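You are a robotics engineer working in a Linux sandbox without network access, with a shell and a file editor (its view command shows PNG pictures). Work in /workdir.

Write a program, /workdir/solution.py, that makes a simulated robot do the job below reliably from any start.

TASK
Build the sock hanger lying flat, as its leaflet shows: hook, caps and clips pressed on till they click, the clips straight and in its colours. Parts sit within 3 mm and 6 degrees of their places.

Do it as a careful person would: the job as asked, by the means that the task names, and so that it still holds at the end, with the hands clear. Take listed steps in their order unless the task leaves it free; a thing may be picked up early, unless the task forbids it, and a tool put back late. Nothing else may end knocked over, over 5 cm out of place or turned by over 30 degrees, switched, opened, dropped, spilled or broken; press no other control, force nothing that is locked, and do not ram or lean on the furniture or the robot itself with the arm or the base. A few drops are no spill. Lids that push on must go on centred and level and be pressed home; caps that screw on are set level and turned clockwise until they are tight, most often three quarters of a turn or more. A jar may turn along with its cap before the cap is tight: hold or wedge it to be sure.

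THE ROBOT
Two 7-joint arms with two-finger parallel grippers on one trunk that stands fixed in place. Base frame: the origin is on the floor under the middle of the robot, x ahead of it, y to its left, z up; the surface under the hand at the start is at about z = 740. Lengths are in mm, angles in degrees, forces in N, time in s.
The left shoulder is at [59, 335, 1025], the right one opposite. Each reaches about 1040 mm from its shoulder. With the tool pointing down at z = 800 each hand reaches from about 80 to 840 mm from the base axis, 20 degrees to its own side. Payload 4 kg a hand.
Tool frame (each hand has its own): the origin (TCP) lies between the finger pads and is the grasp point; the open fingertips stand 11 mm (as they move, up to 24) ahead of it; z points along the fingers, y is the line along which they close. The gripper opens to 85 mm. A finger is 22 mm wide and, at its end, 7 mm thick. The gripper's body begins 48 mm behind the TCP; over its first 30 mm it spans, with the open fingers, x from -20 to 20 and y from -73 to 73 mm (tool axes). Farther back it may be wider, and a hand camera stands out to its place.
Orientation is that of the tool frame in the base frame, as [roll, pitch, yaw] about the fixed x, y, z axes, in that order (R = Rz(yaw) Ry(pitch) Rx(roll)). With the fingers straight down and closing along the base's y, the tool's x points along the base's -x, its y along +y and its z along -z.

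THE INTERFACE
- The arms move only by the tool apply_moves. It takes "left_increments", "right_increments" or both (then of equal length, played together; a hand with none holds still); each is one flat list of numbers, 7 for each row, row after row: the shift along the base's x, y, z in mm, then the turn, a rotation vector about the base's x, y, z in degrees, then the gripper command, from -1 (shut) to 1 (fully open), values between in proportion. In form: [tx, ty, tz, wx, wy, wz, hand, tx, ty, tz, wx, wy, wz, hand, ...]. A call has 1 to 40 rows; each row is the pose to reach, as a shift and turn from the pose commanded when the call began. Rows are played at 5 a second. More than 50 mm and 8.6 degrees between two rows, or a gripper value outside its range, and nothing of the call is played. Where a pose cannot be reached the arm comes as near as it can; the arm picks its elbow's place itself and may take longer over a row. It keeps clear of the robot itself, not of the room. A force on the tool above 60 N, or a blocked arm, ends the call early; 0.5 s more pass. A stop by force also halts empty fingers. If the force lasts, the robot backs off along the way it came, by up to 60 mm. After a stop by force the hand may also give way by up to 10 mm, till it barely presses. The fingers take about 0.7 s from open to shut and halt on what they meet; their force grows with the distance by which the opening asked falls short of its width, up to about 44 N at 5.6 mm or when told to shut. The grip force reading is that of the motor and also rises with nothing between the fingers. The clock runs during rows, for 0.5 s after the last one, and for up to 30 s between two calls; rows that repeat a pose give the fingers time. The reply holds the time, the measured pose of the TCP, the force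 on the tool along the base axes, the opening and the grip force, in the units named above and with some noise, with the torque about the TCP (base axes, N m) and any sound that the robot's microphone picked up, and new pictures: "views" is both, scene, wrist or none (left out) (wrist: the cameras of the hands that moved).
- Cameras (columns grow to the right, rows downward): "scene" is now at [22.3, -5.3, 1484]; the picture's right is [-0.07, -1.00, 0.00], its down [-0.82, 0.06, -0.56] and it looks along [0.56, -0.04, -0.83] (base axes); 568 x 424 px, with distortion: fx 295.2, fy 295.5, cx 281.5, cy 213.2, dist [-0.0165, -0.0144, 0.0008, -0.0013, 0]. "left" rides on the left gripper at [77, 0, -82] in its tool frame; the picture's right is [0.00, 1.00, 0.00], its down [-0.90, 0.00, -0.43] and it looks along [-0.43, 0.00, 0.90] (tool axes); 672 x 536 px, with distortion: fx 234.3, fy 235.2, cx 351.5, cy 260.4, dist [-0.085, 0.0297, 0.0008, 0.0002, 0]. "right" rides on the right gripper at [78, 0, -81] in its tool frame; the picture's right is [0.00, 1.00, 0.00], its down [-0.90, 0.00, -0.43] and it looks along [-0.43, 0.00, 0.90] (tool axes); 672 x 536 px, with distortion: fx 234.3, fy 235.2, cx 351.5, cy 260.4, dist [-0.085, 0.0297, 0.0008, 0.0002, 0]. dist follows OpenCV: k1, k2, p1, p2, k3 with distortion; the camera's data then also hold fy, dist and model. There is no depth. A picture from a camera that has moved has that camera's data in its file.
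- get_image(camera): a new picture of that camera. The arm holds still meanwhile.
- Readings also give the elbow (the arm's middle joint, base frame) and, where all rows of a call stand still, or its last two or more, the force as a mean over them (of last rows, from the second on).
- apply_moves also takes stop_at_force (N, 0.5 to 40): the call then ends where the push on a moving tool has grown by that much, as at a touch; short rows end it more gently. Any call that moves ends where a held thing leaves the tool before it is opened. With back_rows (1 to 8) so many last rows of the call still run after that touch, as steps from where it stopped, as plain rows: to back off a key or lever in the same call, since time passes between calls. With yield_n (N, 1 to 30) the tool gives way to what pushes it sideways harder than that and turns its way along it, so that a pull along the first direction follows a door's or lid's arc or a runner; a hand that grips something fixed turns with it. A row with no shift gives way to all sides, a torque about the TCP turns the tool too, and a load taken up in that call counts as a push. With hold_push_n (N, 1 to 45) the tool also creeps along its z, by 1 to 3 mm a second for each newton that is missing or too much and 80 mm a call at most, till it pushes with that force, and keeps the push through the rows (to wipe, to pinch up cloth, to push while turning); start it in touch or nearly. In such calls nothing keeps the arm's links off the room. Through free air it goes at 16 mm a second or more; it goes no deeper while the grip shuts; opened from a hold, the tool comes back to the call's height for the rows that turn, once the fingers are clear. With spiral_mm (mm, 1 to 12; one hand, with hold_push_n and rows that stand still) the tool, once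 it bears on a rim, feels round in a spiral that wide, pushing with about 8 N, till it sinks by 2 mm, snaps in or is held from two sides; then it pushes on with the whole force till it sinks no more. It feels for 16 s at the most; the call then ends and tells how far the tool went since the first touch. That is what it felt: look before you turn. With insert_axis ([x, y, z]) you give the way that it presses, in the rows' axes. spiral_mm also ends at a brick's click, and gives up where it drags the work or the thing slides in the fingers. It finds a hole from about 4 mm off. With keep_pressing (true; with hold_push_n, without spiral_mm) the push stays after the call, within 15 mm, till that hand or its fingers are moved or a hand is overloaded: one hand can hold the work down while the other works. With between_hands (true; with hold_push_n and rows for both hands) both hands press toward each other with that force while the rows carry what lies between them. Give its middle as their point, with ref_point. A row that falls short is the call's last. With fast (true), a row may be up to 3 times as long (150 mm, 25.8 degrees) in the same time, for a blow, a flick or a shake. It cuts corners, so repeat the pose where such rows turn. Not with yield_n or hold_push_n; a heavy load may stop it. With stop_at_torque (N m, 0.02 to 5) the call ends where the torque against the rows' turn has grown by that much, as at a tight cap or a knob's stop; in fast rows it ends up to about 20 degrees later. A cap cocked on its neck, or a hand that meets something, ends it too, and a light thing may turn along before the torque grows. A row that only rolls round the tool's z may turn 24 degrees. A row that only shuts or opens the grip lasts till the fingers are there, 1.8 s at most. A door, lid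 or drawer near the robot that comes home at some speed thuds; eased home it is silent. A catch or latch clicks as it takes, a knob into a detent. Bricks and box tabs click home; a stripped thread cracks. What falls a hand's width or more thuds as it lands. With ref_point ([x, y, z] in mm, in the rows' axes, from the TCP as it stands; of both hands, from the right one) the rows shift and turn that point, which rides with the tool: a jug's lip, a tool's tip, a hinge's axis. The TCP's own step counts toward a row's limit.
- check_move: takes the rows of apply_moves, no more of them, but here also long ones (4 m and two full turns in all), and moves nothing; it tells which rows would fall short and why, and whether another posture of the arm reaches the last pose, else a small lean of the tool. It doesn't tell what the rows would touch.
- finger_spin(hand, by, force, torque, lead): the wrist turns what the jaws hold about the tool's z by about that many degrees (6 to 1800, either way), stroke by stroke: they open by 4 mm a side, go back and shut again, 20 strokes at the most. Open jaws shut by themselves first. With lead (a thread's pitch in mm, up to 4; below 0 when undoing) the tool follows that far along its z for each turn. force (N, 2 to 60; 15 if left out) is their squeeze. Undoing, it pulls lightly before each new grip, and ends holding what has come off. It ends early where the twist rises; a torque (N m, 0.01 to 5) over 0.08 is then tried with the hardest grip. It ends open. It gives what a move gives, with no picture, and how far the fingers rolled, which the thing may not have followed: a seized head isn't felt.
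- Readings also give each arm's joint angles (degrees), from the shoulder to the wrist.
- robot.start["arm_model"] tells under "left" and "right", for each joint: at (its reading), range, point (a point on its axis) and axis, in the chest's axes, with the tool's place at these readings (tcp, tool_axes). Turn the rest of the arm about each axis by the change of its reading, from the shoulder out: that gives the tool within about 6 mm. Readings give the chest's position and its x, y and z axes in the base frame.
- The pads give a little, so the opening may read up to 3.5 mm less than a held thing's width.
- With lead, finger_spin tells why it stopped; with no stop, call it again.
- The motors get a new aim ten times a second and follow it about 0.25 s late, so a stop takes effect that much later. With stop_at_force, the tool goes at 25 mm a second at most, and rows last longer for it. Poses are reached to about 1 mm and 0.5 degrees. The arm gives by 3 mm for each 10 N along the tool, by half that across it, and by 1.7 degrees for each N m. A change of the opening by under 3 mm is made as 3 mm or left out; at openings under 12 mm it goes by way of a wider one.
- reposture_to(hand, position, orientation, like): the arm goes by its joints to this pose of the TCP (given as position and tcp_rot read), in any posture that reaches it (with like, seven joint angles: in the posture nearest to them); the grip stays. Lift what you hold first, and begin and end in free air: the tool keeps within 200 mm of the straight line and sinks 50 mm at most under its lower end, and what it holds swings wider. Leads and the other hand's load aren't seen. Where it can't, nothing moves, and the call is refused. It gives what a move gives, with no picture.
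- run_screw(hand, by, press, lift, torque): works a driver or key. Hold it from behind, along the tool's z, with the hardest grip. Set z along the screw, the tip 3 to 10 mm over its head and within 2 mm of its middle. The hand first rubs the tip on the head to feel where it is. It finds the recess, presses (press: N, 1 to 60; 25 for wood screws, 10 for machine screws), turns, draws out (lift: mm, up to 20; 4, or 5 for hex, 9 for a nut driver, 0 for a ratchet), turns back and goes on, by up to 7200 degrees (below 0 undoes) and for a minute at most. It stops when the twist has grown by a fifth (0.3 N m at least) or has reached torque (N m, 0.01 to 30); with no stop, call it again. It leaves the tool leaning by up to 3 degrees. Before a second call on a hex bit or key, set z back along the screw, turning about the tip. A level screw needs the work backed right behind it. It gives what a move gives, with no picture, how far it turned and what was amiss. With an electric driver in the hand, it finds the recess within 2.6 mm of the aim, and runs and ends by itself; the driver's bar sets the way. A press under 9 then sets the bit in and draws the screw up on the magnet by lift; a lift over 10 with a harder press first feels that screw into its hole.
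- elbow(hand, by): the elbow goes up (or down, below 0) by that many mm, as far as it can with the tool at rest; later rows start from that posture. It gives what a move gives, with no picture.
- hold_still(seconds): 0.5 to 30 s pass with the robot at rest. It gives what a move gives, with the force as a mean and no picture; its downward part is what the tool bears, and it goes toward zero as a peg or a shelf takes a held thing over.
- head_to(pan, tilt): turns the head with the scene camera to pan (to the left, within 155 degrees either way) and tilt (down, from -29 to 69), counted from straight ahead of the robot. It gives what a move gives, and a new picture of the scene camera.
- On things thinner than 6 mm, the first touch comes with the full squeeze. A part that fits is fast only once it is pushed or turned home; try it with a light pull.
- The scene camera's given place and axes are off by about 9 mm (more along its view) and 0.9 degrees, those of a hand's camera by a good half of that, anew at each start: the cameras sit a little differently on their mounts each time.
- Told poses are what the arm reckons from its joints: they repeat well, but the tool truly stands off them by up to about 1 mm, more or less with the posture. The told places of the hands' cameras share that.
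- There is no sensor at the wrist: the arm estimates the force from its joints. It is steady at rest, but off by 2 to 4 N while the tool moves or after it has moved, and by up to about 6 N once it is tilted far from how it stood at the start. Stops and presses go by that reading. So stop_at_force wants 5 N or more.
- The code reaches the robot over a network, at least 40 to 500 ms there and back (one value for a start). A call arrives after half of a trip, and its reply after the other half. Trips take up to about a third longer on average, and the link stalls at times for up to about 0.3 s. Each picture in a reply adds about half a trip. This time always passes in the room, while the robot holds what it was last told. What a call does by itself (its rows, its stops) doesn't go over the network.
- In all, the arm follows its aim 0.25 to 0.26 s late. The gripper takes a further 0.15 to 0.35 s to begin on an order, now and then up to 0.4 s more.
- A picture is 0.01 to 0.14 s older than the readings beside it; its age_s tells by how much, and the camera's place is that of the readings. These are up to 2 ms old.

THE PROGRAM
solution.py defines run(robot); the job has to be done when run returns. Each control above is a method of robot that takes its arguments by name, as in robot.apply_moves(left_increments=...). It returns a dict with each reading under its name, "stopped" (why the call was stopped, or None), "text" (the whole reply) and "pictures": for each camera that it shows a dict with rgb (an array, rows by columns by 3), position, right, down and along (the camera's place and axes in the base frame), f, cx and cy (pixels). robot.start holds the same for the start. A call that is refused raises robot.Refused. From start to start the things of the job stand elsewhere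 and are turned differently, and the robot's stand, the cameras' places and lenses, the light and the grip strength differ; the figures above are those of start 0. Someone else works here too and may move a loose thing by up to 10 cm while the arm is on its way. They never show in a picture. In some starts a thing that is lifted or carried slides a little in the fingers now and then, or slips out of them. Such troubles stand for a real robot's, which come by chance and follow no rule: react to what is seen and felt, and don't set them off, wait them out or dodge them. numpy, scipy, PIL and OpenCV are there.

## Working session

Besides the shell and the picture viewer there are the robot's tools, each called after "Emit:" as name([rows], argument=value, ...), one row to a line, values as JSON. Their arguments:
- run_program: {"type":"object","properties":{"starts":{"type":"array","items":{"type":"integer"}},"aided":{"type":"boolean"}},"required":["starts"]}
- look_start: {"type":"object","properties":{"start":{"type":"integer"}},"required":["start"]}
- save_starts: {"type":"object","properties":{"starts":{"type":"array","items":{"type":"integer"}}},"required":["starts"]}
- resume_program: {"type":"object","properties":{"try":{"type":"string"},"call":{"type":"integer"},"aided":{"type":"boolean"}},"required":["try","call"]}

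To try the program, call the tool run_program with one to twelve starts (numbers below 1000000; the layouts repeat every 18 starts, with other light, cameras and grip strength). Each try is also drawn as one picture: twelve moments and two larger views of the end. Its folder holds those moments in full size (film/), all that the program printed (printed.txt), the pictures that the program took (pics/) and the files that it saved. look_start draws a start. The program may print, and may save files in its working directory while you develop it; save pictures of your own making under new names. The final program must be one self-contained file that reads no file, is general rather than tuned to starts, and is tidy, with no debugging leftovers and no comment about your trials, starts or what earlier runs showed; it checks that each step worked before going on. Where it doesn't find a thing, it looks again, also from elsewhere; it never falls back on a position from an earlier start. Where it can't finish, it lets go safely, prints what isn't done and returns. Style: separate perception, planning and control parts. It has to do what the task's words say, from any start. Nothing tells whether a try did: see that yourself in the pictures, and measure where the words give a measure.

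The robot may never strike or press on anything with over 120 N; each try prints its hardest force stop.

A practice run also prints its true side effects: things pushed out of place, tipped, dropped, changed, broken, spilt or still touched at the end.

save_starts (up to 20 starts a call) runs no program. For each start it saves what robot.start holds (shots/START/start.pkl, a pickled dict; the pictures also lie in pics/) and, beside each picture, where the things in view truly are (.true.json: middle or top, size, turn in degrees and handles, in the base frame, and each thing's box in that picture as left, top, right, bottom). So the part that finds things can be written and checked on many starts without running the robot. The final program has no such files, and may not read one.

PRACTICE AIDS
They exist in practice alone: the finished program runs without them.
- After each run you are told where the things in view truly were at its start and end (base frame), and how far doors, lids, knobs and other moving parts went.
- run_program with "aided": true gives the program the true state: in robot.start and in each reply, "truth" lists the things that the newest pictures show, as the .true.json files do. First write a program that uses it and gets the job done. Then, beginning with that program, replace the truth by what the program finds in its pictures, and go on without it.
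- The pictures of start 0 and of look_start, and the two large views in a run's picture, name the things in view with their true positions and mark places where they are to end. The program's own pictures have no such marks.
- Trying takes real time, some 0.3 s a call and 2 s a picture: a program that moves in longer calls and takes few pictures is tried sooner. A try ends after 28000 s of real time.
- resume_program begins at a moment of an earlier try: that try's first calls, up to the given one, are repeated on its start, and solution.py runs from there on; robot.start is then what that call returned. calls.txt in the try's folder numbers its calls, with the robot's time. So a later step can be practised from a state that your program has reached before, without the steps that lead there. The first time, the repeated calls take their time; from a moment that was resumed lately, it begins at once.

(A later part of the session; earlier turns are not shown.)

```bash
cd /workdir && cat src/64_handler.py src/70_job.py; cat wrap/dev_wrap.py wrap/resume.py
```

```text
# ======================================================================================
# Control: handling the parts
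# ======================================================================================

PIN_DEPTH = 8.0  # how far a part goes down its pin


class Handler:
    """Picks parts up, lays them down, mounts and straightens them with the working arm."""

    def __init__(self, arms, scene):
        self.arms, self.scene = arms, scene

    @property
    def arm(self):
        return self.arms.working

    def rise(self):
        self.arm.move(self.arm.raised(self.arm.pose, self.scene.level), row_shift=15)

    def check_load(self, view):
        """Sees how the held part really lies in the fingers. Returns whether that is plain."""
        arm = self.arm
        if not arm.grasp.holds(arm.width):
            raise Trouble(f'the {arm.held.name} has slipped out of the fingers')
        part = find_held(view, arm.held)
        if part.score > 0.45:
            arm.grasp.grip = inverse(arm.pose) @ part.pose
        return part.score > 0.45

    def pick(self, grasp):
        arm, part, level = self.arm, grasp.part, self.scene.level
        above = shift(z=24 + grasp.sink) @ grasp.tool
        part.misses += 1
        arm.opening = grasp.opening
        arm.go(arm.raised(above, level), above, then=[grasp.tool])
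        short = arm.lower(shift(z=grasp.sink) @ grasp.tool, 4)
        if short > 2:  # the force reading errs in motion, so a touch counts only if it comes again
            arm.move(shift(z=4) @ arm.pose)
            short = arm.lower(shift(z=grasp.sink) @ grasp.tool, 2)
        if short < 2 and grasp.sink > 0.5:
            arm.set_opening(grasp.width + SNUG_GAP)
            short = arm.lower(grasp.tool, 2) / 2
        if short > 2:
            raise Trouble(f'the fingers met something at the {part.name}')
        arm.set_opening(0)
        if not grasp.holds(arm.width) or arm.width > grasp.opening - 2:
            raise Trouble(f'the fingers missed the {part.name}')
        missed_by = inverse(grasp.tool) @ arm.pose
        grasp.grip = shift(0, missed_by[1, 3], 0) @ inverse(missed_by) @ grasp.grip
        arm.grasp = grasp
        self.scene.take(part)
        arm.move(shift(z=8) @ arm.pose, arm.raised(arm.pose, level), row_shift=20)

    def nudge(self, plan):
        """Slides a part along under the shut fingertips."""
        arm, part, above = self.arm, plan.part, shift(z=14) @ plan.tool
        part.nudges, part.misses, self.scene.fresh = part.nudges + 1, 0, []
        arm.opening = 0
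        arm.go(arm.raised(above, self.scene.level), above, then=[plan.tool])
        if arm.lower(shift(z=-12) @ plan.tool, 2) > 1:
            arm.play(arm.rows([arm.pose] + [shift(*step) @ arm.pose for step in plan.stroke], 4), hold_push_n=TOUCH_FORCE)
            part.pose = shift(*plan.stroke[-1]) @ part.pose
        self.rise()

    def let_go(self, gap=RELEASE_GAP):
        """Opens the fingers a little, and draws them back and up; a finger that lies under the part slides out level."""
        arm = self.arm
        arm.set_opening(arm.width + gap)
        arm.grasp = None
        backward = -arm.pose[:3, 2]
        if lies_sideways(arm.pose):
            goals = [shift(z=2.5) @ arm.pose, shift(*26 * backward[:2], 4) @ arm.pose]
        else:
            goals = [shift(*22 * backward if backward[2] < 0.85 else 14 * UP) @ arm.pose]
        arm.move(*goals, arm.raised(goals[-1], self.scene.level), row_shift=15)

    def lay_down(self, target):
        """Carries the held part to a pose on the board and lets it go there."""
        arm, scene, grasp = self.arm, self.scene, self.arm.grasp
        part, handling, tool = grasp.part, grasp.handling, target @ inverse(grasp.grip)
        over, landed = arm.raised(tool, scene.level), handling.landing(part.kind, target, scene.level)
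        if over[2, 3] > arm.pose[2, 3] + 12:
            arm.try_going(at_height(arm.pose, over[2, 3]))
        arm.go(over, then=[tool])
        view = arm.look()
        self.check_load(view)
        part.pose = arm.held.pose
        scene.observe(view, apply(landed, MIDDLES[part.kind]), 100, arm.held)
        if scene.obstacles(part).space(apply(landed, CLOUDS[part.kind])).min() < 3:
            raise Trouble(f'something lies where the {part.name} was to go')
        tool = let_go_at(grasp, target, scene.level) @ inverse(grasp.grip)
        arm.move(shift(z=22) @ tool)
        arm.lower(shift(z=-5 * lies_sideways(tool)) @ tool, 4)
        part.pose, part.rest = handling.landing(part.kind, arm.held.pose, scene.level), handling.rest
        part.doubted = False
        scene.loose.append(part)
        scene.fresh, scene.passed_on = [], part
        self.let_go(handling.gap)

    def thread(self, start, goal, tries):
        """Lowers an eye from just above its pin to well down it. Returns whether it went on."""
        arm, search = self.arm, PinSearch()
        for _ in range(tries):
            offset = shift(*search.next_offset())
            arm.settle(offset @ start)
            if arm.lower(offset @ goal, 1.5) < 0.62 * (start[2, 3] - goal[2, 3] - 3):
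                return True
            search.missed(place_of(arm.pose) - place_of(start))
            arm.move(shift(z=start[2, 3] - arm.pose[2, 3] + 1) @ arm.pose)
        return False

    def thread_link(self, slot, tries):
        """Tilts the link onto the bar's pin first, then draws the bar along till the frame's pin fits too."""
        arm, scene = self.arm, self.scene
        seat, tool = scene.place(slot), inverse(arm.grasp.grip)
        pin = apply(scene.bar.pose, [0, slot.seat[1, 3], END_PIN_TOP])
        tilted = turn(z=heading(seat)) @ turn(y=-5) @ shift(RAIL_SPACING / 2)
        start, goal = (shift(*pin + height * UP) @ tilted @ tool for height in (3, -5.5))
        arm.move(shift(z=6) @ start, row_shift=20)
        if not self.thread(start, goal, tries):
            return False
        pin = apply(seat, [-RAIL_SPACING / 2, 0, pin[2] - seat[2, 3] - 5.5])
        if not self.thread(shift(*pin) @ tilted @ tool, shift(z=0.5) @ seat @ tool, 2 * tries):
            return False
        arm.lower(at_height(arm.pose, (seat @ tool)[2, 3]), 1.5)
        return True

    def bring_onto_pin(self, slot):
        """Holds the part beside its pin, sees where both are, and threads it."""
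        arm, scene = self.arm, self.scene
        rails = [scene.frame, scene.bar] if slot.kind == 'link' else [scene.rail(slot.base)]
        for tries in (3, 5, 8):
            hover = hover_pose(slot, scene.place(slot)) @ inverse(arm.grasp.grip)
            arm.go(arm.raised(hover, scene.level), hover, then=[scene.place(slot) @ inverse(arm.grasp.grip)])
            view = arm.look()
            if not self.check_load(view):
                raise Trouble(f'the part for {slot.name} is held badly')
            if min([scene.track(view, rail, arm.held) for rail in rails]) < 0.5:
                raise Trouble('the work has moved')
            seat = scene.place(slot) @ inverse(arm.grasp.grip)
            lowest = shift(z=4 if slot.kind == 'hook' else 0) @ seat
            if headroom(scene.obstacles(None), lowest, hand_points(arm.width, arm.width + RELEASE_GAP, -1)) < 0:
                raise Trouble(f'the fingers have no room at {slot.name}')
            if slot.kind == 'link':
                done = self.thread_link(slot, tries)
            else:
                arm.move(at_height(seat, hover[2, 3]), row_shift=20)
                done = self.thread(shift(z=PIN_DEPTH + 3) @ seat, seat, tries)
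            if done:
                return
            self.rise()
        raise Trouble(f"the pin for {slot.name} wasn't found")

    def look_at_seat(self, slot):
        """A picture of the part under the hand, and how that lies in its place: None if it isn't seen there."""
        self.arm.set_opening(FULL_OPENING)
        view = self.arm.look()
        if self.scene.track(view, self.scene.rail(slot.base)) < 0.5:
            raise Trouble('the work has moved')
        return view, self.scene.seat_error(view, slot)

    def hover_over(self, slot, holds):
        """Brings either hand over a part. Returns the first of the holds that it can take from there."""
        scene = self.scene
        relief = scene.relief([part for part in scene.others(None) if part.slot is not slot])
        for hold, arm in itertools.product(holds, self.arms):
            tool, straight = scene.swung(slot) @ hold.tool, scene.place(slot) @ hold.tool
            if headroom(relief, tool, hand_points(hold.opening, hold.opening, 1)) > 0 and arm.reach.allows(tool, 30):
                if self.arms.use(arm.side).try_going(arm.raised(tool, scene.level), then=[tool, straight]):
                    return hold
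        raise Trouble(f'neither hand gets at {slot.name}')

    def press_with_fingertips(self, slot):
        """Presses a part that sits on its pin with the shut fingertips."""
        hold = self.hover_over(slot, pressing_holds(slot.kind))
        error, arm = self.look_at_seat(slot)[1], self.arm
        if error is None or np.hypot(*error[:2, 3]) > 3:
            raise Trouble(f"the part for {slot.name} isn't on its pin")
        place = self.scene.swung(slot)
        arm.clicked = False
        arm.set_opening(0)
        arm.settle(shift(z=12) @ place @ hold.tool)
        if arm.lower(shift(z=-3) @ place @ hold.tool, 1.5) < 7:
            arm.press(apply(place, hold.point))

    def straighten(self, slot):
        """Grips a mounted part as it lies, and turns it straight."""
        scene, slot.turns = self.scene, slot.turns + 1
        hold = self.hover_over(slot, squaring_holds(slot.kind))
        self.look_at_seat(slot)
        arm, tool = self.arm, scene.swung(slot) @ hold.tool
        arm.set_opening(hold.opening)
        arm.settle(shift(z=18) @ tool)
        if arm.lower(tool, 3) > 2:
            raise Trouble(f'the fingers met something at {slot.name}')
        arm.set_opening(0)
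        arm.move(scene.place(slot) @ hold.tool, row_shift=3)
        slot.askew, scene.fresh = 0.0, []
        if slot.kind == 'link':
            scene.bar.pose = scene.place(scene.slot_of('bar'))
        self.let_go()

    def mount(self, slot):
        """Brings the held part onto its pin, presses it home and checks it."""
        arm, scene, part = self.arm, self.scene, self.arm.grasp.part
        arm.clicked = False
        self.bring_onto_pin(slot)
        if slot.kind in ('cap', 'clip'):
            arm.lower(at_height(arm.pose, (scene.place(slot) @ inverse(arm.grasp.grip))[2, 3] - 2), 1.5)
            arm.press((place_of(scene.place(slot)) + place_of(arm.pose)) / 2)
        part.pose, part.slot, slot.askew = scene.place(slot), slot, 0.0
        scene.loose.append(part)
        if arm.clicked:
            scene.fill(slot, part)
        self.let_go()
        if slot.kind == 'link':
            view, error = self.look_at_seat(slot)
            if not scene.lies_on_pins(view, slot, error):
                raise Trouble(f"{slot.name} doesn't lie on its pins")
            return scene.fill(slot, part)
        if not slot.filled:
            self.press_with_fingertips(slot)
            if not self.arm.clicked:
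                raise Trouble(f"{slot.name} didn't click")
            scene.fill(slot, part)
            self.rise()
        self.look_at_seat(slot)

    def free_hand(self):
        """After trouble: lifts the hand clear, and finds out whether it still holds its part."""
        arm, scene = self.arm, self.scene
        if arm.grasp:
            arm.set_opening(0)
        if arm.grasp and not arm.grasp.holds(arm.width):
            scene.loose += [scene.frame] * (arm.grasp.part is scene.frame)
            arm.grasp = None
        if not arm.grasp and arm.opening == 0 and arm.width > 2:
            arm.set_opening(arm.width + RELEASE_GAP)
        self.rise()

    def withdraw(self):
        """Sets down whatever is held and takes the hand away."""
        arm = self.arm
        if arm.grasp:
            underside = apply(arm.held.pose, HULLS[arm.held.kind])[:, 2].min()
            arm.lower(shift(z=self.scene.level - BOARD_THICKNESS - underside) @ arm.pose, 4)
            self.let_go()
        self.rise()
        self.arms.park()


# ======================================================================================
# Control: the job
# ======================================================================================

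MOST_TROUBLES, MOST_STEPS, MOST_INSPECTIONS = 25, 250, 5
BUILDING_SLACK = 4.0  # till the hanger is complete, its parts may lie so many times more askew


class Builder:
    """Looks, plans and acts, one part at a time, till the hanger is built."""

    def __init__(self, robot, arms, scout):
        self.refusal, self.arms, self.scout, self.scene = robot.Refused, arms, scout, scout.scene
        self.planner = Planner(self.scene, {arm.side: arm.reach for arm in arms})
        self.handler = Handler(arms, self.scene)
        self.part = None  # the one being dealt with
        self.errors, self.inspections = None, 0  # how the parts of the built hanger lay when last seen

    def search(self, slots):
        names = {f'{slot.colour} {slot.kind}' for slot in slots}
        known = [part for part in self.scene.loose if part.name in names]
        for part in known:
            part.failures, part.misses = part.failures + 1, 0
        if not self.scout.search([part.middle for part in known],
                                 lambda: self.planner.next_plan(slots, self.arms.working.side)):
            raise Trouble(f'no {" or ".join(sorted(names))} can be found and taken')

    def advance(self, slots):
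        """Takes one step toward filling the slots."""
        scene, planner = self.scene, self.planner
        for part in scene.loose:
            if part.kind == slots[0].kind and part.kind in FACES and planner.in_place(part):
                self.part = part
                return scene.fill(slots[0], part) if part in scene.fresh else self.scout.look_at(part, part.yaw + 90)
        plan = planner.next_plan(slots, self.arms.working.side)
        if plan is None:
            return self.search(slots)
        crooked = planner.crooked(BUILDING_SLACK)
        if crooked and isinstance(plan, Plan) and plan.slot:
            return self.handler.straighten(crooked)
        self.part = plan.part
        if plan.side != self.arms.working.side or self.part not in scene.fresh:
            self.arms.use(plan.side)
            return self.scout.look_at(self.part, heading(plan.tool @ DOWN))
        if isinstance(plan, Nudge):
            return self.handler.nudge(plan)
        self.handler.pick(plan.grasp)
        return self.handler.mount(plan.slot) if plan.slot else self.handler.lay_down(plan.target)

    def touch_up(self):
        """Inspects the built hanger and straightens what needs it. Returns whether nothing more is to be done."""
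        self.errors = self.scout.inspect()
        slack, self.inspections = 1 + 0.3 * self.inspections, self.inspections + 1
        if self.inspections >= MOST_INSPECTIONS or not self.planner.crooked(slack):
            return True
        while crooked := self.planner.crooked(slack):
            self.handler.straighten(crooked)
        return False

    def recover(self):
        """After trouble: lays down what is held, and looks again at all that may have changed."""
        scene, arm = self.scene, self.arms.working
        below = np.r_[arm.pose[:2, 3], scene.level]
        self.handler.free_hand()
        if arm.grasp:
            self.handler.lay_down(self.planner.resting_place(arm.grasp, arm.side))
        self.scout.review()
        self.scout.look_around(below, 230, 170)
        scene.fresh = []

    def step(self):
        """Does the next thing. Returns whether the job is finished."""
        self.part = None
        for rail in self.planner.strayed_rails():
            self.scene.loosen(rail)
        slots = self.scene.next_slots()
        if not slots:
            return self.touch_up()
        self.advance(slots)
        return False

    def build(self):
        troubles, disturbed = 0, False
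        for _ in range(MOST_STEPS):
            try:
                if disturbed:
                    self.recover()
                    disturbed = False
                if self.step():
                    return
            except (Trouble, self.refusal) as trouble:
                troubles, disturbed = troubles + 1, True
                print(f'Trouble: {trouble}')
                if troubles > MOST_TROUBLES:
                    raise Trouble('too much went wrong') from trouble
                if self.part:
                    self.part.failures += 1
                    self.part.doubted = bool(self.arms.working.grasp) or self.part.failures > 1
                    self.part = None
        raise Trouble('the job makes no headway')

    def undone(self):
        if self.scene.next_slots():
            return [slot.name for slot in self.scene.slots if not slot.filled]
        if self.errors is None:
            return ['the final check']
        return [f'the straight seat of {slot.name}' for slot, error in self.errors.items() if not sits_well(error)]


def run(robot):
    arms = Arms(robot)
    scout = Scout(arms)
    try:
        scout.explore()
    except (Trouble, robot.Refused) as trouble:
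        print(f'Stopped: {trouble}\nNot done: the whole hanger')
        return
    builder = Builder(robot, arms, scout)
    for stage in (builder.build, builder.handler.withdraw):
        try:
            stage()
        except (Trouble, robot.Refused) as trouble:
            print(f'Stopped: {trouble}')
    undone = builder.undone()
    print('Not done: ' + ', '.join(undone) if undone else 'The sock hanger is built.')


# ---------------------------------------------------------------- development logging
import pickle, time, traceback, functools
np.set_printoptions(suppress=True, precision=2, linewidth=250)
LOG = open('log.txt', 'w')
DEV = dict(depth=0, calls=0, looks=[], t=0.0, cpu=time.process_time())
def P(*a): print('  ' * DEV['depth'] + ' '.join(str(x) for x in a), file=LOG, flush=True)
def ps(pose): return f'[{pose[0,3]:.1f} {pose[1,3]:.1f} {pose[2,3]:.1f} h{heading(pose):.1f} t{np.degrees(np.arccos(np.clip(pose[2,2],-1,1))):.1f}]'
def ts(pose):
    y = heading(pose @ DOWN); r = rotation_vector(turn(z=-y) @ pose @ DOWN)
    return f'[{pose[0,3]:.1f} {pose[1,3]:.1f} {pose[2,3]:.1f} y{y:.1f} p{-r[1]:.1f} r{r[0]:.1f}]'
def show(x):
    if isinstance(x, Part): return f'{x.name} r{x.rest} {ps(x.pose)} s{x.score:.2f}'
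    if isinstance(x, Slot): return f'<{x.name}>'
    if isinstance(x, Grasp): return f'G({show(x.part)} tool{ts(x.tool)} w{x.width:.1f} o{x.opening:.1f})'
    if isinstance(x, Plan): return f'Plan({x.side} {show(x.grasp)} -> {show(x.slot) if x.slot else ps(x.target)})'
    if isinstance(x, Nudge): return f'Nudge({x.side} {show(x.part)} tool{ts(x.tool)} {show(x.stroke)})'
    if isinstance(x, View): return f'view{getattr(x, "number", "")}'
    if isinstance(x, np.ndarray): return (ts(x) if x[2, 2] < -0.2 else ps(x)) if x.shape == (4, 4) else str(x)
    if isinstance(x, (list, tuple)): return '(' + ', '.join(show(y) for y in x[:12]) + ')'
    if isinstance(x, float): return f'{x:.2f}'
    return str(x)[:80]
def traced(owner, name, result=True, args=True):
    f = getattr(owner, name) if owner else globals()[name]
    @functools.wraps(f)
    def g(*a, **k):
        P(f'> {name}', *(show(x) for x in a[1 if owner else 0:] if args)); DEV['depth'] += 1; t0 = time.process_time()
        try: r = f(*a, **k)
        finally: DEV['depth'] -= 1
        if result and r is not None: P(f'< {name}', show(r), f'({time.process_time() - t0:.1f}s)')
        return r
    setattr(owner, name, g) if owner else globals().__setitem__(name, g)
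class Spy:
    def __init__(self, robot): self.r, self.start, self.Refused = robot, robot.start, robot.Refused
    def __getattr__(self, name):
        def call(**k):
            try: o = getattr(self.r, name)(**k)
            except self.Refused as x: P('REFUSED', name, x); raise
            DEV['calls'] += 1; DEV['t'] = o.get('t', DEV['t']); DEV['reply'] = o
            side = k.get('hand') or k.get('camera') or ('left' if 'left_increments' in k else 'right')
            if name != 'get_image':
                pose = shift(*o[side + '_position']); pose[:3, :3] = Rotation.from_euler('xyz', o[side + '_tcp_rot'], degrees=True).as_matrix()
                n = len(k.get(side + '_increments', ())) // 7
                P(f'#{DEV["calls"]} {DEV["t"]:.0f}s {side[0]} {name if not n else n}', ts(pose), 'F', np.array(o.get(side + '_mean force', o[side + '_contact_force'])).round(0), f'w{o[side + "_width"]}',
                  {a: b for a, b in k.items() if a in ('stop_at_force', 'hold_push_n')} or '', 'STOP ' + str(o['stopped'])[-50:] if o.get('stopped') else '', 'HEARD ' + str(o['heard']) if o.get('heard') else '')
            return o
        return call
_look = Arm.look
def look(self):
    v = _look(self); v.number = DEV['calls'] + 1; b = DEV.get('builder'); sc = b and b.scene
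    parts = lambda l: [(p.kind, p.colour, p.pose.copy(), p.rest) for p in l]
    DEV['looks'].append(dict(n=v.number, side=self.side, tool=v.tool, width=v.width, mount=self.camera.mount, cast=self.camera.cast, calibrated=self.camera.calibrated,
        held=self.grasp and parts([self.held])[0], truth=DEV['reply'].get('truth'),
        scene=sc and dict(board=sc.board, rim=sc.rim, leaflet=sc.leaflet, frame=sc.frame.pose, bar=sc.bar and sc.bar.pose, loose=parts(sc.loose), slots=[(s.colour, s.filled) for s in sc.slots])))
    P(f'#{DEV["calls"]} picture {v.number:03d}_{self.side}')
    return v
Arm.look = look
_observe = Scene.observe
def observe(self, view, focus, radius, held=None):
    t0 = time.process_time(); before = {id(p): (p, p.pose) for p in self.loose}; _observe(self, view, focus, radius, held)
    P(f'observe {show(view)} {np.array(focus)} {radius:.0f} ({time.process_time() - t0:.1f}s)')
    for p in self.loose:
        if id(p) not in before: P('   new', show(p))
        elif p in self.fresh: P('   fresh', show(p), 'moved', (p.pose - before[id(p)][1])[:3, 3])
    for p, _ in before.values():
        if p not in self.loose: P('   gone', show(p))
Scene.observe = observe
_track = Scene.track
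def track(self, view, rail, held=None):
    b = rail.pose; f = _track(self, view, rail, held); P('track', rail.kind, f'{f:.2f}', ps(rail.pose), 'moved', ps(inverse(b) @ rail.pose)); return f
Scene.track = track
_held = find_held
def find_held(view, part):
    r = _held(view, part); d = inverse(part.pose) @ r.pose; P('held', show(r), 'moved', d[:3, 3], rotation_vector(d)); return r
for _o, _names in ((Scout, 'find_workplace survey read_leaflet look_at review search'), (Builder, 'recover'),
                   (Handler, 'pick nudge lay_down thread thread_link press_with_fingertips mount straighten withdraw')):
    for _n in _names.split(): traced(_o, _n)
traced(Planner, 'next_plan', args=False); traced(Scene, 'fill'); traced(Scene, 'loosen'); traced(Arm, 'press'); traced(None, 'calibrate', args=False)
_seat = Scene.seat_error
def seat_error(self, view, slot):
    r = _seat(self, view, slot); P('seat', slot.name, None if r is None else ps(r)); return r
Scene.seat_error = seat_error
_inspect = Scout.inspect
def inspect(self):
    r = _inspect(self); P('INSPECTED', '; '.join(f"{s.name[4:]} " + ('None' if e is None else f'{e[0,3]:.1f} {e[1,3]:.1f} h{heading(e):.1f}') for s, e in r.items())); return r
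Scout.inspect = inspect
_init = Scout.__init__
def __init__(self, arms): DEV['builder'] = self; _init(self, arms)
Scout.__init__ = __init__
_Tinit = Trouble.__init__
def _t(self, *a): P('!! TROUBLE', *a); _Tinit(self, *a)
Trouble.__init__ = _t
_run = run
def run(robot):
    try: _run(Spy(robot))
    except Exception: P(traceback.format_exc()); print(traceback.format_exc()[-900:])
    finally:
        P('END', DEV['calls'], 'calls', DEV['t'], 's; cpu', round(time.process_time() - DEV['cpu']))
        pickle.dump(dict(looks=DEV['looks'], start={k: v for k, v in robot.start.items() if k != 'pictures'}), open('looks.pkl', 'wb'))
_kin = Kinematics.__init__
Kinematics.__init__ = lambda self, start, side: _kin(self, STATE['start'], side)
def explore(self):
    S = STATE['scene']; sc = self.scene = Scene(S['board'], S['rim'], S['frame']); sc.leaflet = S['leaflet']
    sc.loose = [sc.frame if q[0] == 'frame' else Part(*q) for q in S['loose']]
    cs = [c for c, _ in S['slots']]; sc.steps = building_steps(cs[-12:-6], cs[-6:])
    for s, (c, fl) in zip(sc.slots, S['slots']): s.filled = fl
    if S['bar'] is not None: sc.bar = Part('bar', 'teal', S['bar'])
    self.arms.set_room(middle=sc.board[1, 3], half_width=TABLE_WIDTH / 2 - 10, leaflet=sc.leaflet, leaflet_width=LEAFLET_WIDTH + 20)
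    for arm, other in itertools.permutations(self.arms):
        arm.reach.set_room(other_hand=place_of(other.reach.parking) + [30, 0, 0])
        arm.camera.mount, arm.camera.cast = STATE['cams'][arm.side]; arm.camera.calibrated = True
    self.arms.working = self.arms.both[STATE['side']]
Scout.explore = explore
```

```bash
cd /workdir && cat src/40_kinematics.py src/20_view.py
```

```text
# ======================================================================================
# Planning: the arm's reach and the room
# ======================================================================================

CAMERA_IN_TOOL = np.array([77.0, 0.0, -82.0])
WRIST_IN_TOOL = np.array([0.0, 0.0, -310.0])
HAND_BALLS = np.array([  # x, y, z in the tool frame and radius
    [0, 0, 5, 22], [0, 30, -20, 22], [0, -30, -20, 22], [0, 52, -60, 23], [0, -52, -60, 23],
    [0, 0, -90, 42], [77, 0, -92, 34], [0, 0, -150, 48], [0, 0, -230, 48], [0, 0, -310, 55]], float)
ELBOW_RADIUS = 80.0
JOINT_MARGIN = np.array([8.0, 6.0, 8.0, 3.0, 8.0, 4.0, 8.0])
LEAST_ELBOW_BEND, LEAST_WRIST_BEND = 18.0, 14.0
JOINT_STIFFNESS = np.array([930.0] * 4 + [415.0] * 3)  # N m per radian
GIVE_ALONG, GIVE_ACROSS, GIVE_AROUND = 0.32, 0.06, 1.2  # of the hand itself: mm per N, and degrees per N m
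ROW_SHIFT, ROW_TURN = 45.0, 8.0


class Kinematics:
    """One arm's joints, and how they move when the tool is led along a path."""

    def __init__(self, start, side):
        model, chest = start['arm_model'][side], np.array(start['chest position'])
        self.zero = np.array(model['at'], float)
        self.points = np.array(model['point']) + chest
        self.axes = np.array(model['axis']) / np.linalg.norm(model['axis'], axis=1)[:, None]
        self.cross = np.array([np.cross(np.eye(3), axis) for axis in self.axes])
        self.tool = shift(*(np.array(model['tcp']) + chest))
        self.tool[:3, :3] = Rotation.from_matrix(np.array(model['tool_axes']).T).as_matrix()
        limits = np.array(model['range'])
        self.low, self.high = limits[:, 0] + JOINT_MARGIN, limits[:, 1] - JOINT_MARGIN
        self.low[3], self.low[5] = LEAST_ELBOW_BEND, LEAST_WRIST_BEND
        self.shoulder = self.points[1]

    def forward(self, joints):
        """The tool's pose, a point on each joint's axis, and the Jacobian (m and rad)."""
        angles = np.radians(joints - self.zero)[:, None, None]
        turns = np.eye(3) + np.sin(angles) * self.cross + (1 - np.cos(angles)) * self.cross @ self.cross
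        pose, points, axes = np.eye(4), np.empty((7, 3)), np.empty((7, 3))
        for i, (point, rotation) in enumerate(zip(self.points, turns)):
            points[i], axes[i] = pose[:3, :3] @ point + pose[:3, 3], pose[:3, :3] @ self.axes[i]
            pose[:3, :3] = pose[:3, :3] @ rotation
            pose[:3, 3] = points[i] - pose[:3, :3] @ point
        pose = pose @ self.tool
        return pose, points, np.vstack([np.cross(axes, pose[:3, 3] - points).T / 1000, axes.T])

    def follow(self, joints, goal):
        """The joints after the least motion that brings the tool to a near pose, or None."""
        for _ in range(8):
            pose, _, jacobian = self.forward(joints)
            twist = goal[:3, :3] @ pose[:3, :3].T
            error = np.r_[(goal[:3, 3] - pose[:3, 3]) / 1000, (twist - twist.T)[[2, 0, 1], [1, 2, 0]] / 2]
            if np.abs(error).max() < 1e-3:
                return joints
            step = np.linalg.solve(jacobian @ jacobian.T + 1e-5 * np.eye(6), error)
            joints = joints + np.degrees(jacobian.T @ step)
        return None

    def give(self, joints, lever):
        """The shift and turn that have to be asked of the tool for each newton of push down at a lever."""
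        pose, _, jacobian = self.forward(joints)
        torque, along = np.cross(lever / 1000, -UP), -pose[2, 2] * pose[:3, 2]
        motion = jacobian @ (jacobian.T @ np.r_[-UP, torque] / JOINT_STIFFNESS)
        return (motion[:3] * 1000 + GIVE_ALONG * along - GIVE_ACROSS * (UP + along),
                np.degrees(motion[3:]) + GIVE_AROUND * torque)

    def swivel(self, joints):
        """How far the elbow has swung to the left of its highest place."""
        points = self.forward(joints)[1]
        reach = points[5] - points[1]
        left = np.cross(UP, reach)
        top = np.cross(reach, left)
        elbow = points[3] - points[1]
        return np.degrees(np.arctan2(elbow @ left / np.linalg.norm(left), elbow @ top / np.linalg.norm(top)))

    def with_swivel(self, joints, swivel):
        """The joints that hold the tool still while the elbow swings to this angle, or None."""
        pose = self.forward(joints)[0]
        for _ in range(30):
            now = self.swivel(joints)
            if abs(swivel - now) < 1:
                return joints
            idle = np.linalg.svd(self.forward(joints)[2])[2][-1]
            step = (swivel - now) / (self.swivel(joints + idle) - now)
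            joints = self.follow(joints + idle * np.clip(step, -10, 10), pose)
            if joints is None:
                break
        return None

    def path(self, joints, start, goal, row_shift=ROW_SHIFT):
        """Evenly spaced poses to the goal, turning the way round that the wrist allows."""
        yaws = [heading(pose @ DOWN) for pose in (start, goal)]
        tilts = [rotation_vector(turn(z=-yaw) @ pose @ DOWN) for yaw, pose in zip(yaws, (start, goal))]
        reaches = [apply(pose, WRIST_IN_TOOL) - self.shoulder for pose in (start, goal)]
        swing = wrap(np.degrees(np.arctan2(reaches[1][1], reaches[1][0]) - np.arctan2(reaches[0][1], reaches[0][0])))
        sense = -np.sign(self.axes[6] @ self.tool[:3, 2])
        spin = wrap(yaws[1] - yaws[0])
        if abs(spin) > 20:
            spin = min((spin - 360, spin, spin + 360), key=lambda s: abs(joints[6] + sense * (s - swing)))
        travel = goal[:3, 3] - start[:3, 3]
        count = int(np.ceil(max(1, np.linalg.norm(travel) / row_shift,
                                (abs(spin) + np.linalg.norm(tilts[1] - tilts[0])) / ROW_TURN)))
        return [shift(*(start[:3, 3] + s * travel)) @ turn(z=yaws[0] + s * spin)
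                @ turn(*(tilts[0] + s * (tilts[1] - tilts[0]))) @ DOWN for s in np.arange(1, count + 1) / count]

    def rehearse(self, joints, goals, room, spare=0.0):
        """The joints after passing through the goals, or None if a limit or the room is in the way."""
        pose = self.forward(joints)[0]
        low, high = np.minimum(self.low + spare, joints - 2), np.maximum(self.high - spare, joints + 2)
        least = min(spare, self.clearance(joints, room) - 2)
        for goal in goals:
            for pose in self.path(joints, pose, goal):
                joints = self.follow(joints, pose)
                if joints is None or np.any(joints < low) or np.any(joints > high):
                    return None
                if self.clearance(joints, room) < least:
                    return None
        return joints

    def clearance(self, joints, room):
        pose, points, _ = self.forward(joints)
        balls = np.vstack([np.c_[apply(pose, HAND_BALLS[:, :3]), HAND_BALLS[:, 3]],
                           np.c_[[(points[3] + points[5]) / 2, points[3]], [ELBOW_RADIUS] * 2],
                           np.c_[apply(pose, room.load), np.zeros(len(room.load))]])
        return room.clearance(balls[:, :3], balls[:, 3])


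@dataclass
class Room:
    """What an arm has to keep clear of: the walls at the table's sides, the leaflet and the other hand."""
    middle: float = 0.0
    half_width: float = 500.0
    leaflet: np.ndarray = None  # the middle of its lower edge; x points to its back, y along the edge
    leaflet_width: float = TABLE_WIDTH
    other_hand: np.ndarray = None
    load: np.ndarray = field(default_factory=lambda: np.zeros((0, 3)))  # points of a held part, in the tool frame

    def clearance(self, centres, radii):
        gaps = self.half_width - np.abs(centres[:, 1] - self.middle)
        if self.other_hand is not None:
            apart = centres - self.other_hand
            gaps = np.minimum(gaps, np.linalg.norm(np.c_[apart[:, :2], np.minimum(apart[:, 2], 0)], axis=1) - 110)
        if self.leaflet is not None:
            x, y, z = apply(inverse(self.leaflet), centres).T
            lean = np.radians(LEAFLET_LEAN)
            outside = np.array([z * np.sin(lean) - x * np.cos(lean), np.abs(y) - self.leaflet_width / 2,
                                z - LEAFLET_HEIGHT * np.cos(lean)])
            gaps = np.minimum(gaps, np.linalg.norm(np.maximum(outside, 0), axis=0))
        return float((gaps - radii).min() - 6)


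class Reach:
    """Finds the ways by which one arm gets to poses."""
    SWING_HEIGHT = 880.0  # the elbow is swung only with the hand this high
    LONGEST, EASY = 718.0, (460.0, 650.0)  # distances from the shoulder to the wrist

    def __init__(self, kinematics, side):
        self.kinematics, self.outward = kinematics, 1 if side == 'left' else -1
        self.room, self.known = Room(), {}
        self.neutral = shift(500, 260 * self.outward, self.SWING_HEIGHT) @ tool_axes(0, 0)
        joints = kinematics.zero
        for pose in kinematics.path(joints, kinematics.tool, self.neutral):
            joints = kinematics.with_swivel(kinematics.follow(joints, pose), 0)
        self.postures = [kinematics.with_swivel(joints, swivel) for swivel in (0, 15, -15)]

    @property
    def parking(self):
        """Where the hand waits while the other works."""
        aside = min(400, self.outward * self.room.middle + self.room.half_width - 140)
        return shift(250, self.outward * aside, 1000) @ tool_axes(0, 0)

    def set_room(self, **changes):
        self.room, self.known = replace(self.room, **changes), {}

    def stretch(self, wrists):
        return np.linalg.norm(wrists - self.kinematics.shoulder, axis=-1)

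    def strain(self, wrists):
        """How far wrist places lie outside the easy range."""
        stretch = self.stretch(wrists)
        return np.maximum(0, np.maximum(self.EASY[0] - stretch, stretch - self.EASY[1]))

    def allows(self, pose, rise=50.0):
        """Whether the hand can come down to a pose from above."""
        if self.stretch(apply(pose, WRIST_IN_TOOL)) > self.LONGEST:
            return False
        key = (*np.round(pose[:3, 3] / 3), *np.round(pose[:3, :3] * 40).ravel(), rise)
            self.known[key] = any(self.kinematics.rehearse(joints, [shift(z=rise) @ pose, pose], self.room, 4) is not None
                                  for joints in self.postures)

    def route(self, joints, goals, then, load):
        """Legs to the goals, from which the arm can then go on, or None.

        A leg is a list of poses, and the joints to which the elbow is swung before it or None.
        """
        kinematics, room = self.kinematics, replace(self.room, load=load)

        def onward(joints, legs, swivels):
            for swivel in swivels:
                start = joints if swivel is None else kinematics.with_swivel(joints, swivel)
                if start is None or kinematics.clearance(start, room) < min(0, kinematics.clearance(joints, room)):
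                    continue
                end = kinematics.rehearse(start, legs[0] + (then if len(legs) == 1 else []), room)
                if end is None or swivel is None and len(legs) == 1 and abs(kinematics.swivel(end)) > 30:
                    continue
                rest = onward(end, legs[1:], (None, 0, 15, -15, 30, -30)) if len(legs) > 1 else []
                if rest is not None:
                    return [(None if swivel is None else start, legs[0])] + rest
            return None

        pose = kinematics.forward(joints)[0]
        high = at_height(pose, max(pose[2, 3], self.SWING_HEIGHT))
        for legs in ([goals], [[high], goals], [[self.neutral], goals], [[high], [self.neutral], goals]):
            route = onward(joints, legs, [None])
            if route:
                return route
        return None

    def viewpoints(self, point, gap, yaw, pitch, roll=0.0, ray=-27.0):
        """Poses from which the camera sees a point from that far, along a ray that many degrees off the fingers."""
        outward = np.r_[(point - self.kinematics.shoulder)[:2], 0]
        for lean in (0, 10, -10, 20, -20, 30):
            axes = turn(*np.cross(outward, UP) * lean / np.linalg.norm(outward)) @ tool_axes(yaw, pitch, roll)
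            sight = CAMERA_IN_TOOL + gap * np.array([np.sin(np.radians(ray)), 0, np.cos(np.radians(ray))])
            yield shift(*(point - apply(axes, sight))) @ axes


# ======================================================================================
# Perception: pictures, colours and outlines
# ======================================================================================

WOOD_TINT = np.array([0.20, 0.0, -0.35])  # log of the board's red and blue over its green
CONTRASTS = {  # the mix of red, green and blue in which a colour stands out from its surroundings
    'red': (1.0, -1.2, 0.0), 'yellow': (0.0, 0.75, -1.0), 'blue': (-0.8, 0.0, 1.0), 'teal': (-1.0, 1.0, 0.0),
    'white': (0.0, 0.0, 0.7), 'black': (-0.4, -0.5, 0.0), 'lit teal': (-1.0, 1.0, 0.0)}
FACE_COLOURS = {'frame': 'white', 'bar': 'lit teal'}
HUES = CLIP_COLOURS + ('teal', 'wood')  # these show in the shade too


def ramp(value, middle, width):
    return np.clip((value - middle) / width + 0.5, 0, 1)


def sample(image, pixels):
    pixels = np.asarray(pixels, np.float32)
    return cv2.remap(image, pixels[..., 0], pixels[..., 1], cv2.INTER_LINEAR, borderMode=cv2.BORDER_REPLICATE)


def grown(mask, by):
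    kernel = cv2.getStructuringElement(cv2.MORPH_ELLIPSE, (2 * abs(by) + 1,) * 2)
    return (cv2.dilate if by > 0 else cv2.erode)(mask.astype(np.uint8), kernel) > 0


@dataclass
class Camera:
    """What is learnt about a hand's camera: how it really sits, and its colour cast."""
    mount: np.ndarray = field(default_factory=lambda: np.eye(4))
    cast: np.ndarray = field(default_factory=lambda: np.zeros(3))
    calibrated: bool = False


class View:
    """A hand camera's picture, with the lens and the hand that took it."""

    def __init__(self, picture, camera, tool, width):
        self.rgb, self.camera, self.tool, self.width = np.asarray(picture['rgb']), camera, tool, width
        axes = np.array([picture['right'], picture['down'], picture['along']], float).T
        self.told = shift(*picture['position'])
        self.told[:3, :3] = Rotation.from_matrix(axes).as_matrix()
        self.lens = np.array([[picture['f'], 0, picture['cx']],
                              [0, picture.get('fy', picture['f']), picture['cy']], [0, 0, 1]], float)
        self.distortion = np.array(picture.get('dist', np.zeros(5)), float)
        self.known = {}

    @property
    def pose(self):
        return self.told @ self.camera.mount

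    def project(self, local):
        """The pixels of points given in the camera's own axes."""
        x, y = np.moveaxis(local[..., :2] / np.maximum(local[..., 2:], 1.0), -1, 0)
        k1, k2, p1, p2, k3 = self.distortion
        square = np.minimum(x * x + y * y, 4.0)
        radial = 1 + square * (k1 + square * (k2 + square * k3))
        bent = np.stack([x * radial + 2 * p1 * x * y + p2 * (square + 2 * x * x),
                         y * radial + 2 * p2 * x * y + p1 * (square + 2 * y * y)], -1)
        return np.clip(bent * np.diag(self.lens)[:2] + self.lens[:2, 2], -3000, 3000)

    def pixels(self, points):
        return self.project(apply(inverse(self.pose), points))

    def rays(self, pixels):
        plane = cv2.undistortPointsIter(np.array(pixels, float).reshape(-1, 1, 2), self.lens, self.distortion,
                                        None, None, (3, 12, 1e-6)).reshape(-1, 2)
        return np.c_[plane, np.ones(len(plane))]

    def on_level(self, pixels, z):
        """The points at height z that are seen at these pixels."""
        rays = self.rays(pixels) @ self.pose[:3, :3].T
        return self.pose[:3, 3] + rays * (z - self.pose[2, 3]) / np.minimum(rays[:, 2:], -0.05)

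    def draw(self, shape, local, zoom=1):
        """A shape's mask at a pose in the camera's axes, and its top left pixel; zoomed masks are cropped."""
        points, ends = apply(local, np.vstack(shape)), np.cumsum([len(solid) for solid in shape])
        corners, size = self.project(points), np.array(self.rgb.shape[1::-1])
        low = np.clip(np.floor(corners.min(0)) - 2, -4, size) if zoom > 1 else np.zeros(2)
        high = np.clip(np.ceil(corners.max(0)) + 3, low + 1, size + 4) if zoom > 1 else size
        mask = np.zeros((zoom * (high - low)).astype(int)[::-1], np.uint8)
        corners = np.round((corners - low) * zoom * 16).astype(np.int32)
        for first, last, depth in zip([0, *ends], ends, np.minimum.reduceat(points[:, 2], [0, *ends[:-1]])):
            if depth > 5:
                cv2.fillConvexPoly(mask, cv2.convexHull(corners[first:last]), 1, cv2.LINE_8, 4)
        return mask, low

    def mask(self, shape, pose):
        return self.draw(shape, inverse(self.pose) @ pose)[0] > 0

    def silhouette(self, parts, margin=4):
        solids = [apply(part.pose, solid) for part in parts for solid in SHAPES[part.kind]]
        return grown(self.mask(solids, np.eye(4)), margin) if solids else np.zeros(self.rgb.shape[:2], bool)

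    def share(self, part):
        """How much of a part is in free view."""
        return float(sample(self.clear, self.pixels(apply(part.pose, CLOUDS[part.kind][None, ::7]))).mean())

    def outline(self, shape, local):
        """Points on a shape's outline: their pixels, outward normals and places on the shape."""
        zoom, span = 4, 6
        mask, corner = self.draw(shape, local, zoom)
        loops = [loop[:, 0] / zoom + corner for loop in cv2.findContours(mask, cv2.RETR_LIST, cv2.CHAIN_APPROX_NONE)[0]
                 if len(loop) > 5 * span]
        if not loops:
            return np.zeros((0, 2)), np.zeros((0, 2)), np.zeros((0, 3))
        pixels = np.vstack([(sum(np.roll(loop, i, 0) for i in range(-2, 3)) / 5)[::span] for loop in loops])
        along = np.vstack([(np.roll(loop, -span, 0) - np.roll(loop, span, 0))[::span] for loop in loops])
        normals = along[:, ::-1] * [-1, 1] / (np.linalg.norm(along, axis=1)[:, None] + 1e-9)
        corners = apply(local, np.vstack(shape))
        depths = corners[cKDTree(self.project(corners)).query(pixels)[1], 2:]
        return pixels, normals, apply(inverse(local), self.rays(pixels) * depths)

    def remembered(self, name, compute):
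        key = name, self.camera.calibrated, self.camera.cast.tobytes()
            self.known[key] = compute()

    @property
    def clear(self):
        """The pixels that the hand doesn't hide."""
        def compute():
            clear = ~grown(self.mask(hand_shape(self.width), self.tool), 1 if self.camera.calibrated else 24)
            clear[[0, 1, -2, -1]] = clear[:, [0, 1, -2, -1]] = False
            return clear.astype(np.uint8)
        return self.remembered('clear', compute)

    @property
    def logs(self):
        """The log of red, green and blue, without the camera's cast."""
        return self.remembered('logs', lambda: np.log(cv2.GaussianBlur(self.rgb.astype(np.float32), (0, 0), 0.7) + 8)
                               - self.camera.cast.astype(np.float32))

    def matte(self, colour):
        """How surely each pixel has a colour, from 0 to 1."""
        def compute():
            light = self.logs[..., 1]
            red, blue = self.logs[..., 0] - light, self.logs[..., 2] - light
            if colour == 'white':
                small = cv2.resize(light * 40, None, fx=0.25, fy=0.25, interpolation=cv2.INTER_AREA).astype(np.uint8)
                light = light - cv2.resize(cv2.medianBlur(small, 21), light.shape[::-1]) / np.float32(40)
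            return {
                'red': lambda: ramp(red + 0.5 * blue, 0.22, 0.2),
                'yellow': lambda: np.minimum(ramp(-blue - 1.7 * red, 0.15, 0.14), ramp(red - 0.5 * blue, 0.25, 0.08)),
                'blue': lambda: ramp(blue, 0.05, 0.12),
                'teal': lambda: np.minimum(ramp(-red - 0.5 * blue, 0.2, 0.16), ramp(0.02, blue, 0.06)),
                'wood': lambda: np.minimum(ramp(-blue, 0.235, 0.08), ramp(0.32, red, 0.04)),
                'neutral': lambda: np.minimum(ramp(0.21, np.abs(blue), 0.08), ramp(0.2, np.abs(red), 0.08)),
                'white': lambda: np.minimum(self.matte('neutral'), ramp(light, 0.1, 0.1)),
                'grey': lambda: np.maximum(0, 1 - self.matte('wood') - self.matte('coloured')),
                'coloured': lambda: sum(self.matte(colour) for colour in CLIP_COLOURS + ('teal',)),
            }[colour]().astype(np.float32)
        return self.remembered(colour, compute)

    def contrast(self, colour):
        def compute():
            light = cv2.GaussianBlur(self.rgb[..., 1].astype(np.float32), (0, 0), 15) + 20
            return np.exp(self.logs) @ np.float32(CONTRASTS[colour]) / light
        return self.remembered(colour + ' contrast', compute)

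    def edges(self, colour, pixels, normals, reach):
        """How far out along each normal the edge of a thing of this colour lies, and how plain it is."""
        steps = np.arange(-2 * reach - 4, 2 * reach + 5) / 2
        lines = pixels[:, None] + normals[:, None] * steps[:, None]
        if colour == 'grey':
            profile, wood = sample(self.logs, lines), sample(self.matte('wood'), lines)
            drop = np.where(wood.max(1, keepdims=True) > 0.7, wood[:, 4:] - wood[:, :-4],
                            np.linalg.norm(profile[:, :-4] - profile[:, 4:], axis=2) * 2)
        else:
            profile = sample(self.matte(colour) if reach > 2 and colour in HUES else self.contrast(colour), lines)
            drop = (profile[:, :-4] - profile[:, 4:] + profile[:, 1:-3] - profile[:, 3:-1]) * 1.5
        steps, rows = steps[2:-2], np.arange(len(pixels))
        best = np.argmax((drop * np.exp(-0.5 * (steps / reach) ** 2))[:, 1:-1], axis=1) + 1
        for _ in range(2):
            best = np.clip(best + np.argmax([drop[rows, best + i] for i in (-1, 0, 1)], 0) - 1, 1, len(steps) - 2)
        before, peak, after = (drop[rows, best + i] for i in (-1, 0, 1))
        offsets = steps[best] + np.clip((before - after) / np.minimum(before - 2 * peak + after, -1e-6), -1, 1) / 4
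        return offsets, ramp(peak, 0.16, 0.2)

    def shows(self, pixels, normals, hidden=None):
        """Which outline points have a free view to both sides."""
        clear = self.clear if hidden is None else self.clear * ~hidden
        return sample(clear, pixels[:, None] + normals[:, None] * np.array([-1.5, 2.5])[:, None]).min(1) > 0


def align(targets, local_pose, spread, reaches):
    """Finds the parameters at which a thing's outline lies on the edges in the pictures.

    Each target is a view, a shape, its colour and the pixels that hide it. local_pose(parameters, view) is the
    thing's pose in that camera's axes, spread tells how far from zero each parameter may be, and reaches how many
    pixels each pass searches. Also returns the share of the outline that was found.
    """
    count = len(spread)
    spread = np.append(spread, 0.15)  # the last parameter is by how many pixels blur swells the shape
    parameters, found = np.zeros(count + 1), 0.0
    for reach in reaches:
        slopes, offsets, weights = [], [], []
        for view, shape, colour, hidden in targets:
            local = local_pose(parameters[:count], view)
            pixels, normals, points = view.outline(shape, local)
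            shown = view.shows(pixels, normals, hidden) if len(pixels) else np.zeros(0, bool)
            if shown.sum() < 8:
                continue
            pixels, normals, points = pixels[shown], normals[shown], points[shown]
            offset, weight = view.edges(colour, pixels + parameters[count] * normals, normals, reach)
            base = view.project(apply(local, points))
            moved = [view.project(apply(local_pose(parameters[:count] + step, view), points)) - base
                     for step in np.eye(count) * 0.05]
            slopes.append(np.c_[(np.array(moved) * normals).sum(2).T / 0.05, np.ones(len(points))])
            offsets.append(offset)
            weights.append(weight)
        if not slopes:
            return parameters[:count], 0.0
        slopes, offsets, weights = np.vstack(slopes), np.hstack(offsets), np.hstack(weights)
        step = np.zeros(count + 1)
        for scale in np.array([1.0, 0.5, 0.3, 0.25, 0.25]) * reach:
            trust = weights / (1 + ((offsets - slopes @ step) / scale) ** 2)
            step = np.linalg.solve(slopes.T @ (slopes * trust[:, None]) + np.diag(spread ** -2.0),
                                   slopes.T @ (trust * offsets) - parameters / spread ** 2)
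        parameters = parameters + step
        found = float(np.mean(weights * np.exp(-0.5 * (offsets - slopes @ step) ** 2)))
    return parameters[:count], found


def fit(targets, pose, pivot, spread, reaches):
    """Shifts and turns a pose onto the pictures. The six spreads are along and about the pivot's axes."""
    free = np.flatnonzero(spread)

    def posed(parameters):
        motion = np.zeros(6)
        motion[free] = parameters
        return pivot @ shift(*motion[:3]) @ turn(*motion[3:]) @ inverse(pivot) @ pose

    parameters, found = align(targets, lambda parameters, view: inverse(view.pose) @ posed(parameters),
                              np.array(spread)[free], reaches)
    return posed(parameters), found


def calibrate(views, frame):
    """Finds how a camera really sits on its hand from its views of the frame, and with that the frame's pose."""
    camera, first = views[0].camera, views[0].camera.mount

    def posed(parameters):
        return (first @ shift(*parameters[:3]) @ turn(*parameters[3:6]),
                frame @ shift(*parameters[6:9]) @ turn(z=parameters[9]))

    def local_pose(parameters, view):
        mount, pose = posed(parameters)
        return inverse(view.told @ mount) @ pose

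    parameters, found = align([(view, FACES['frame'], 'white', None) for view in views], local_pose,
                              [8, 8, 8, 1, 1, 1, 20, 20, 8, 5], [20, 14, 10, 6, 4, 2, 2])
    camera.mount, frame = posed(parameters)
    return frame, found
```

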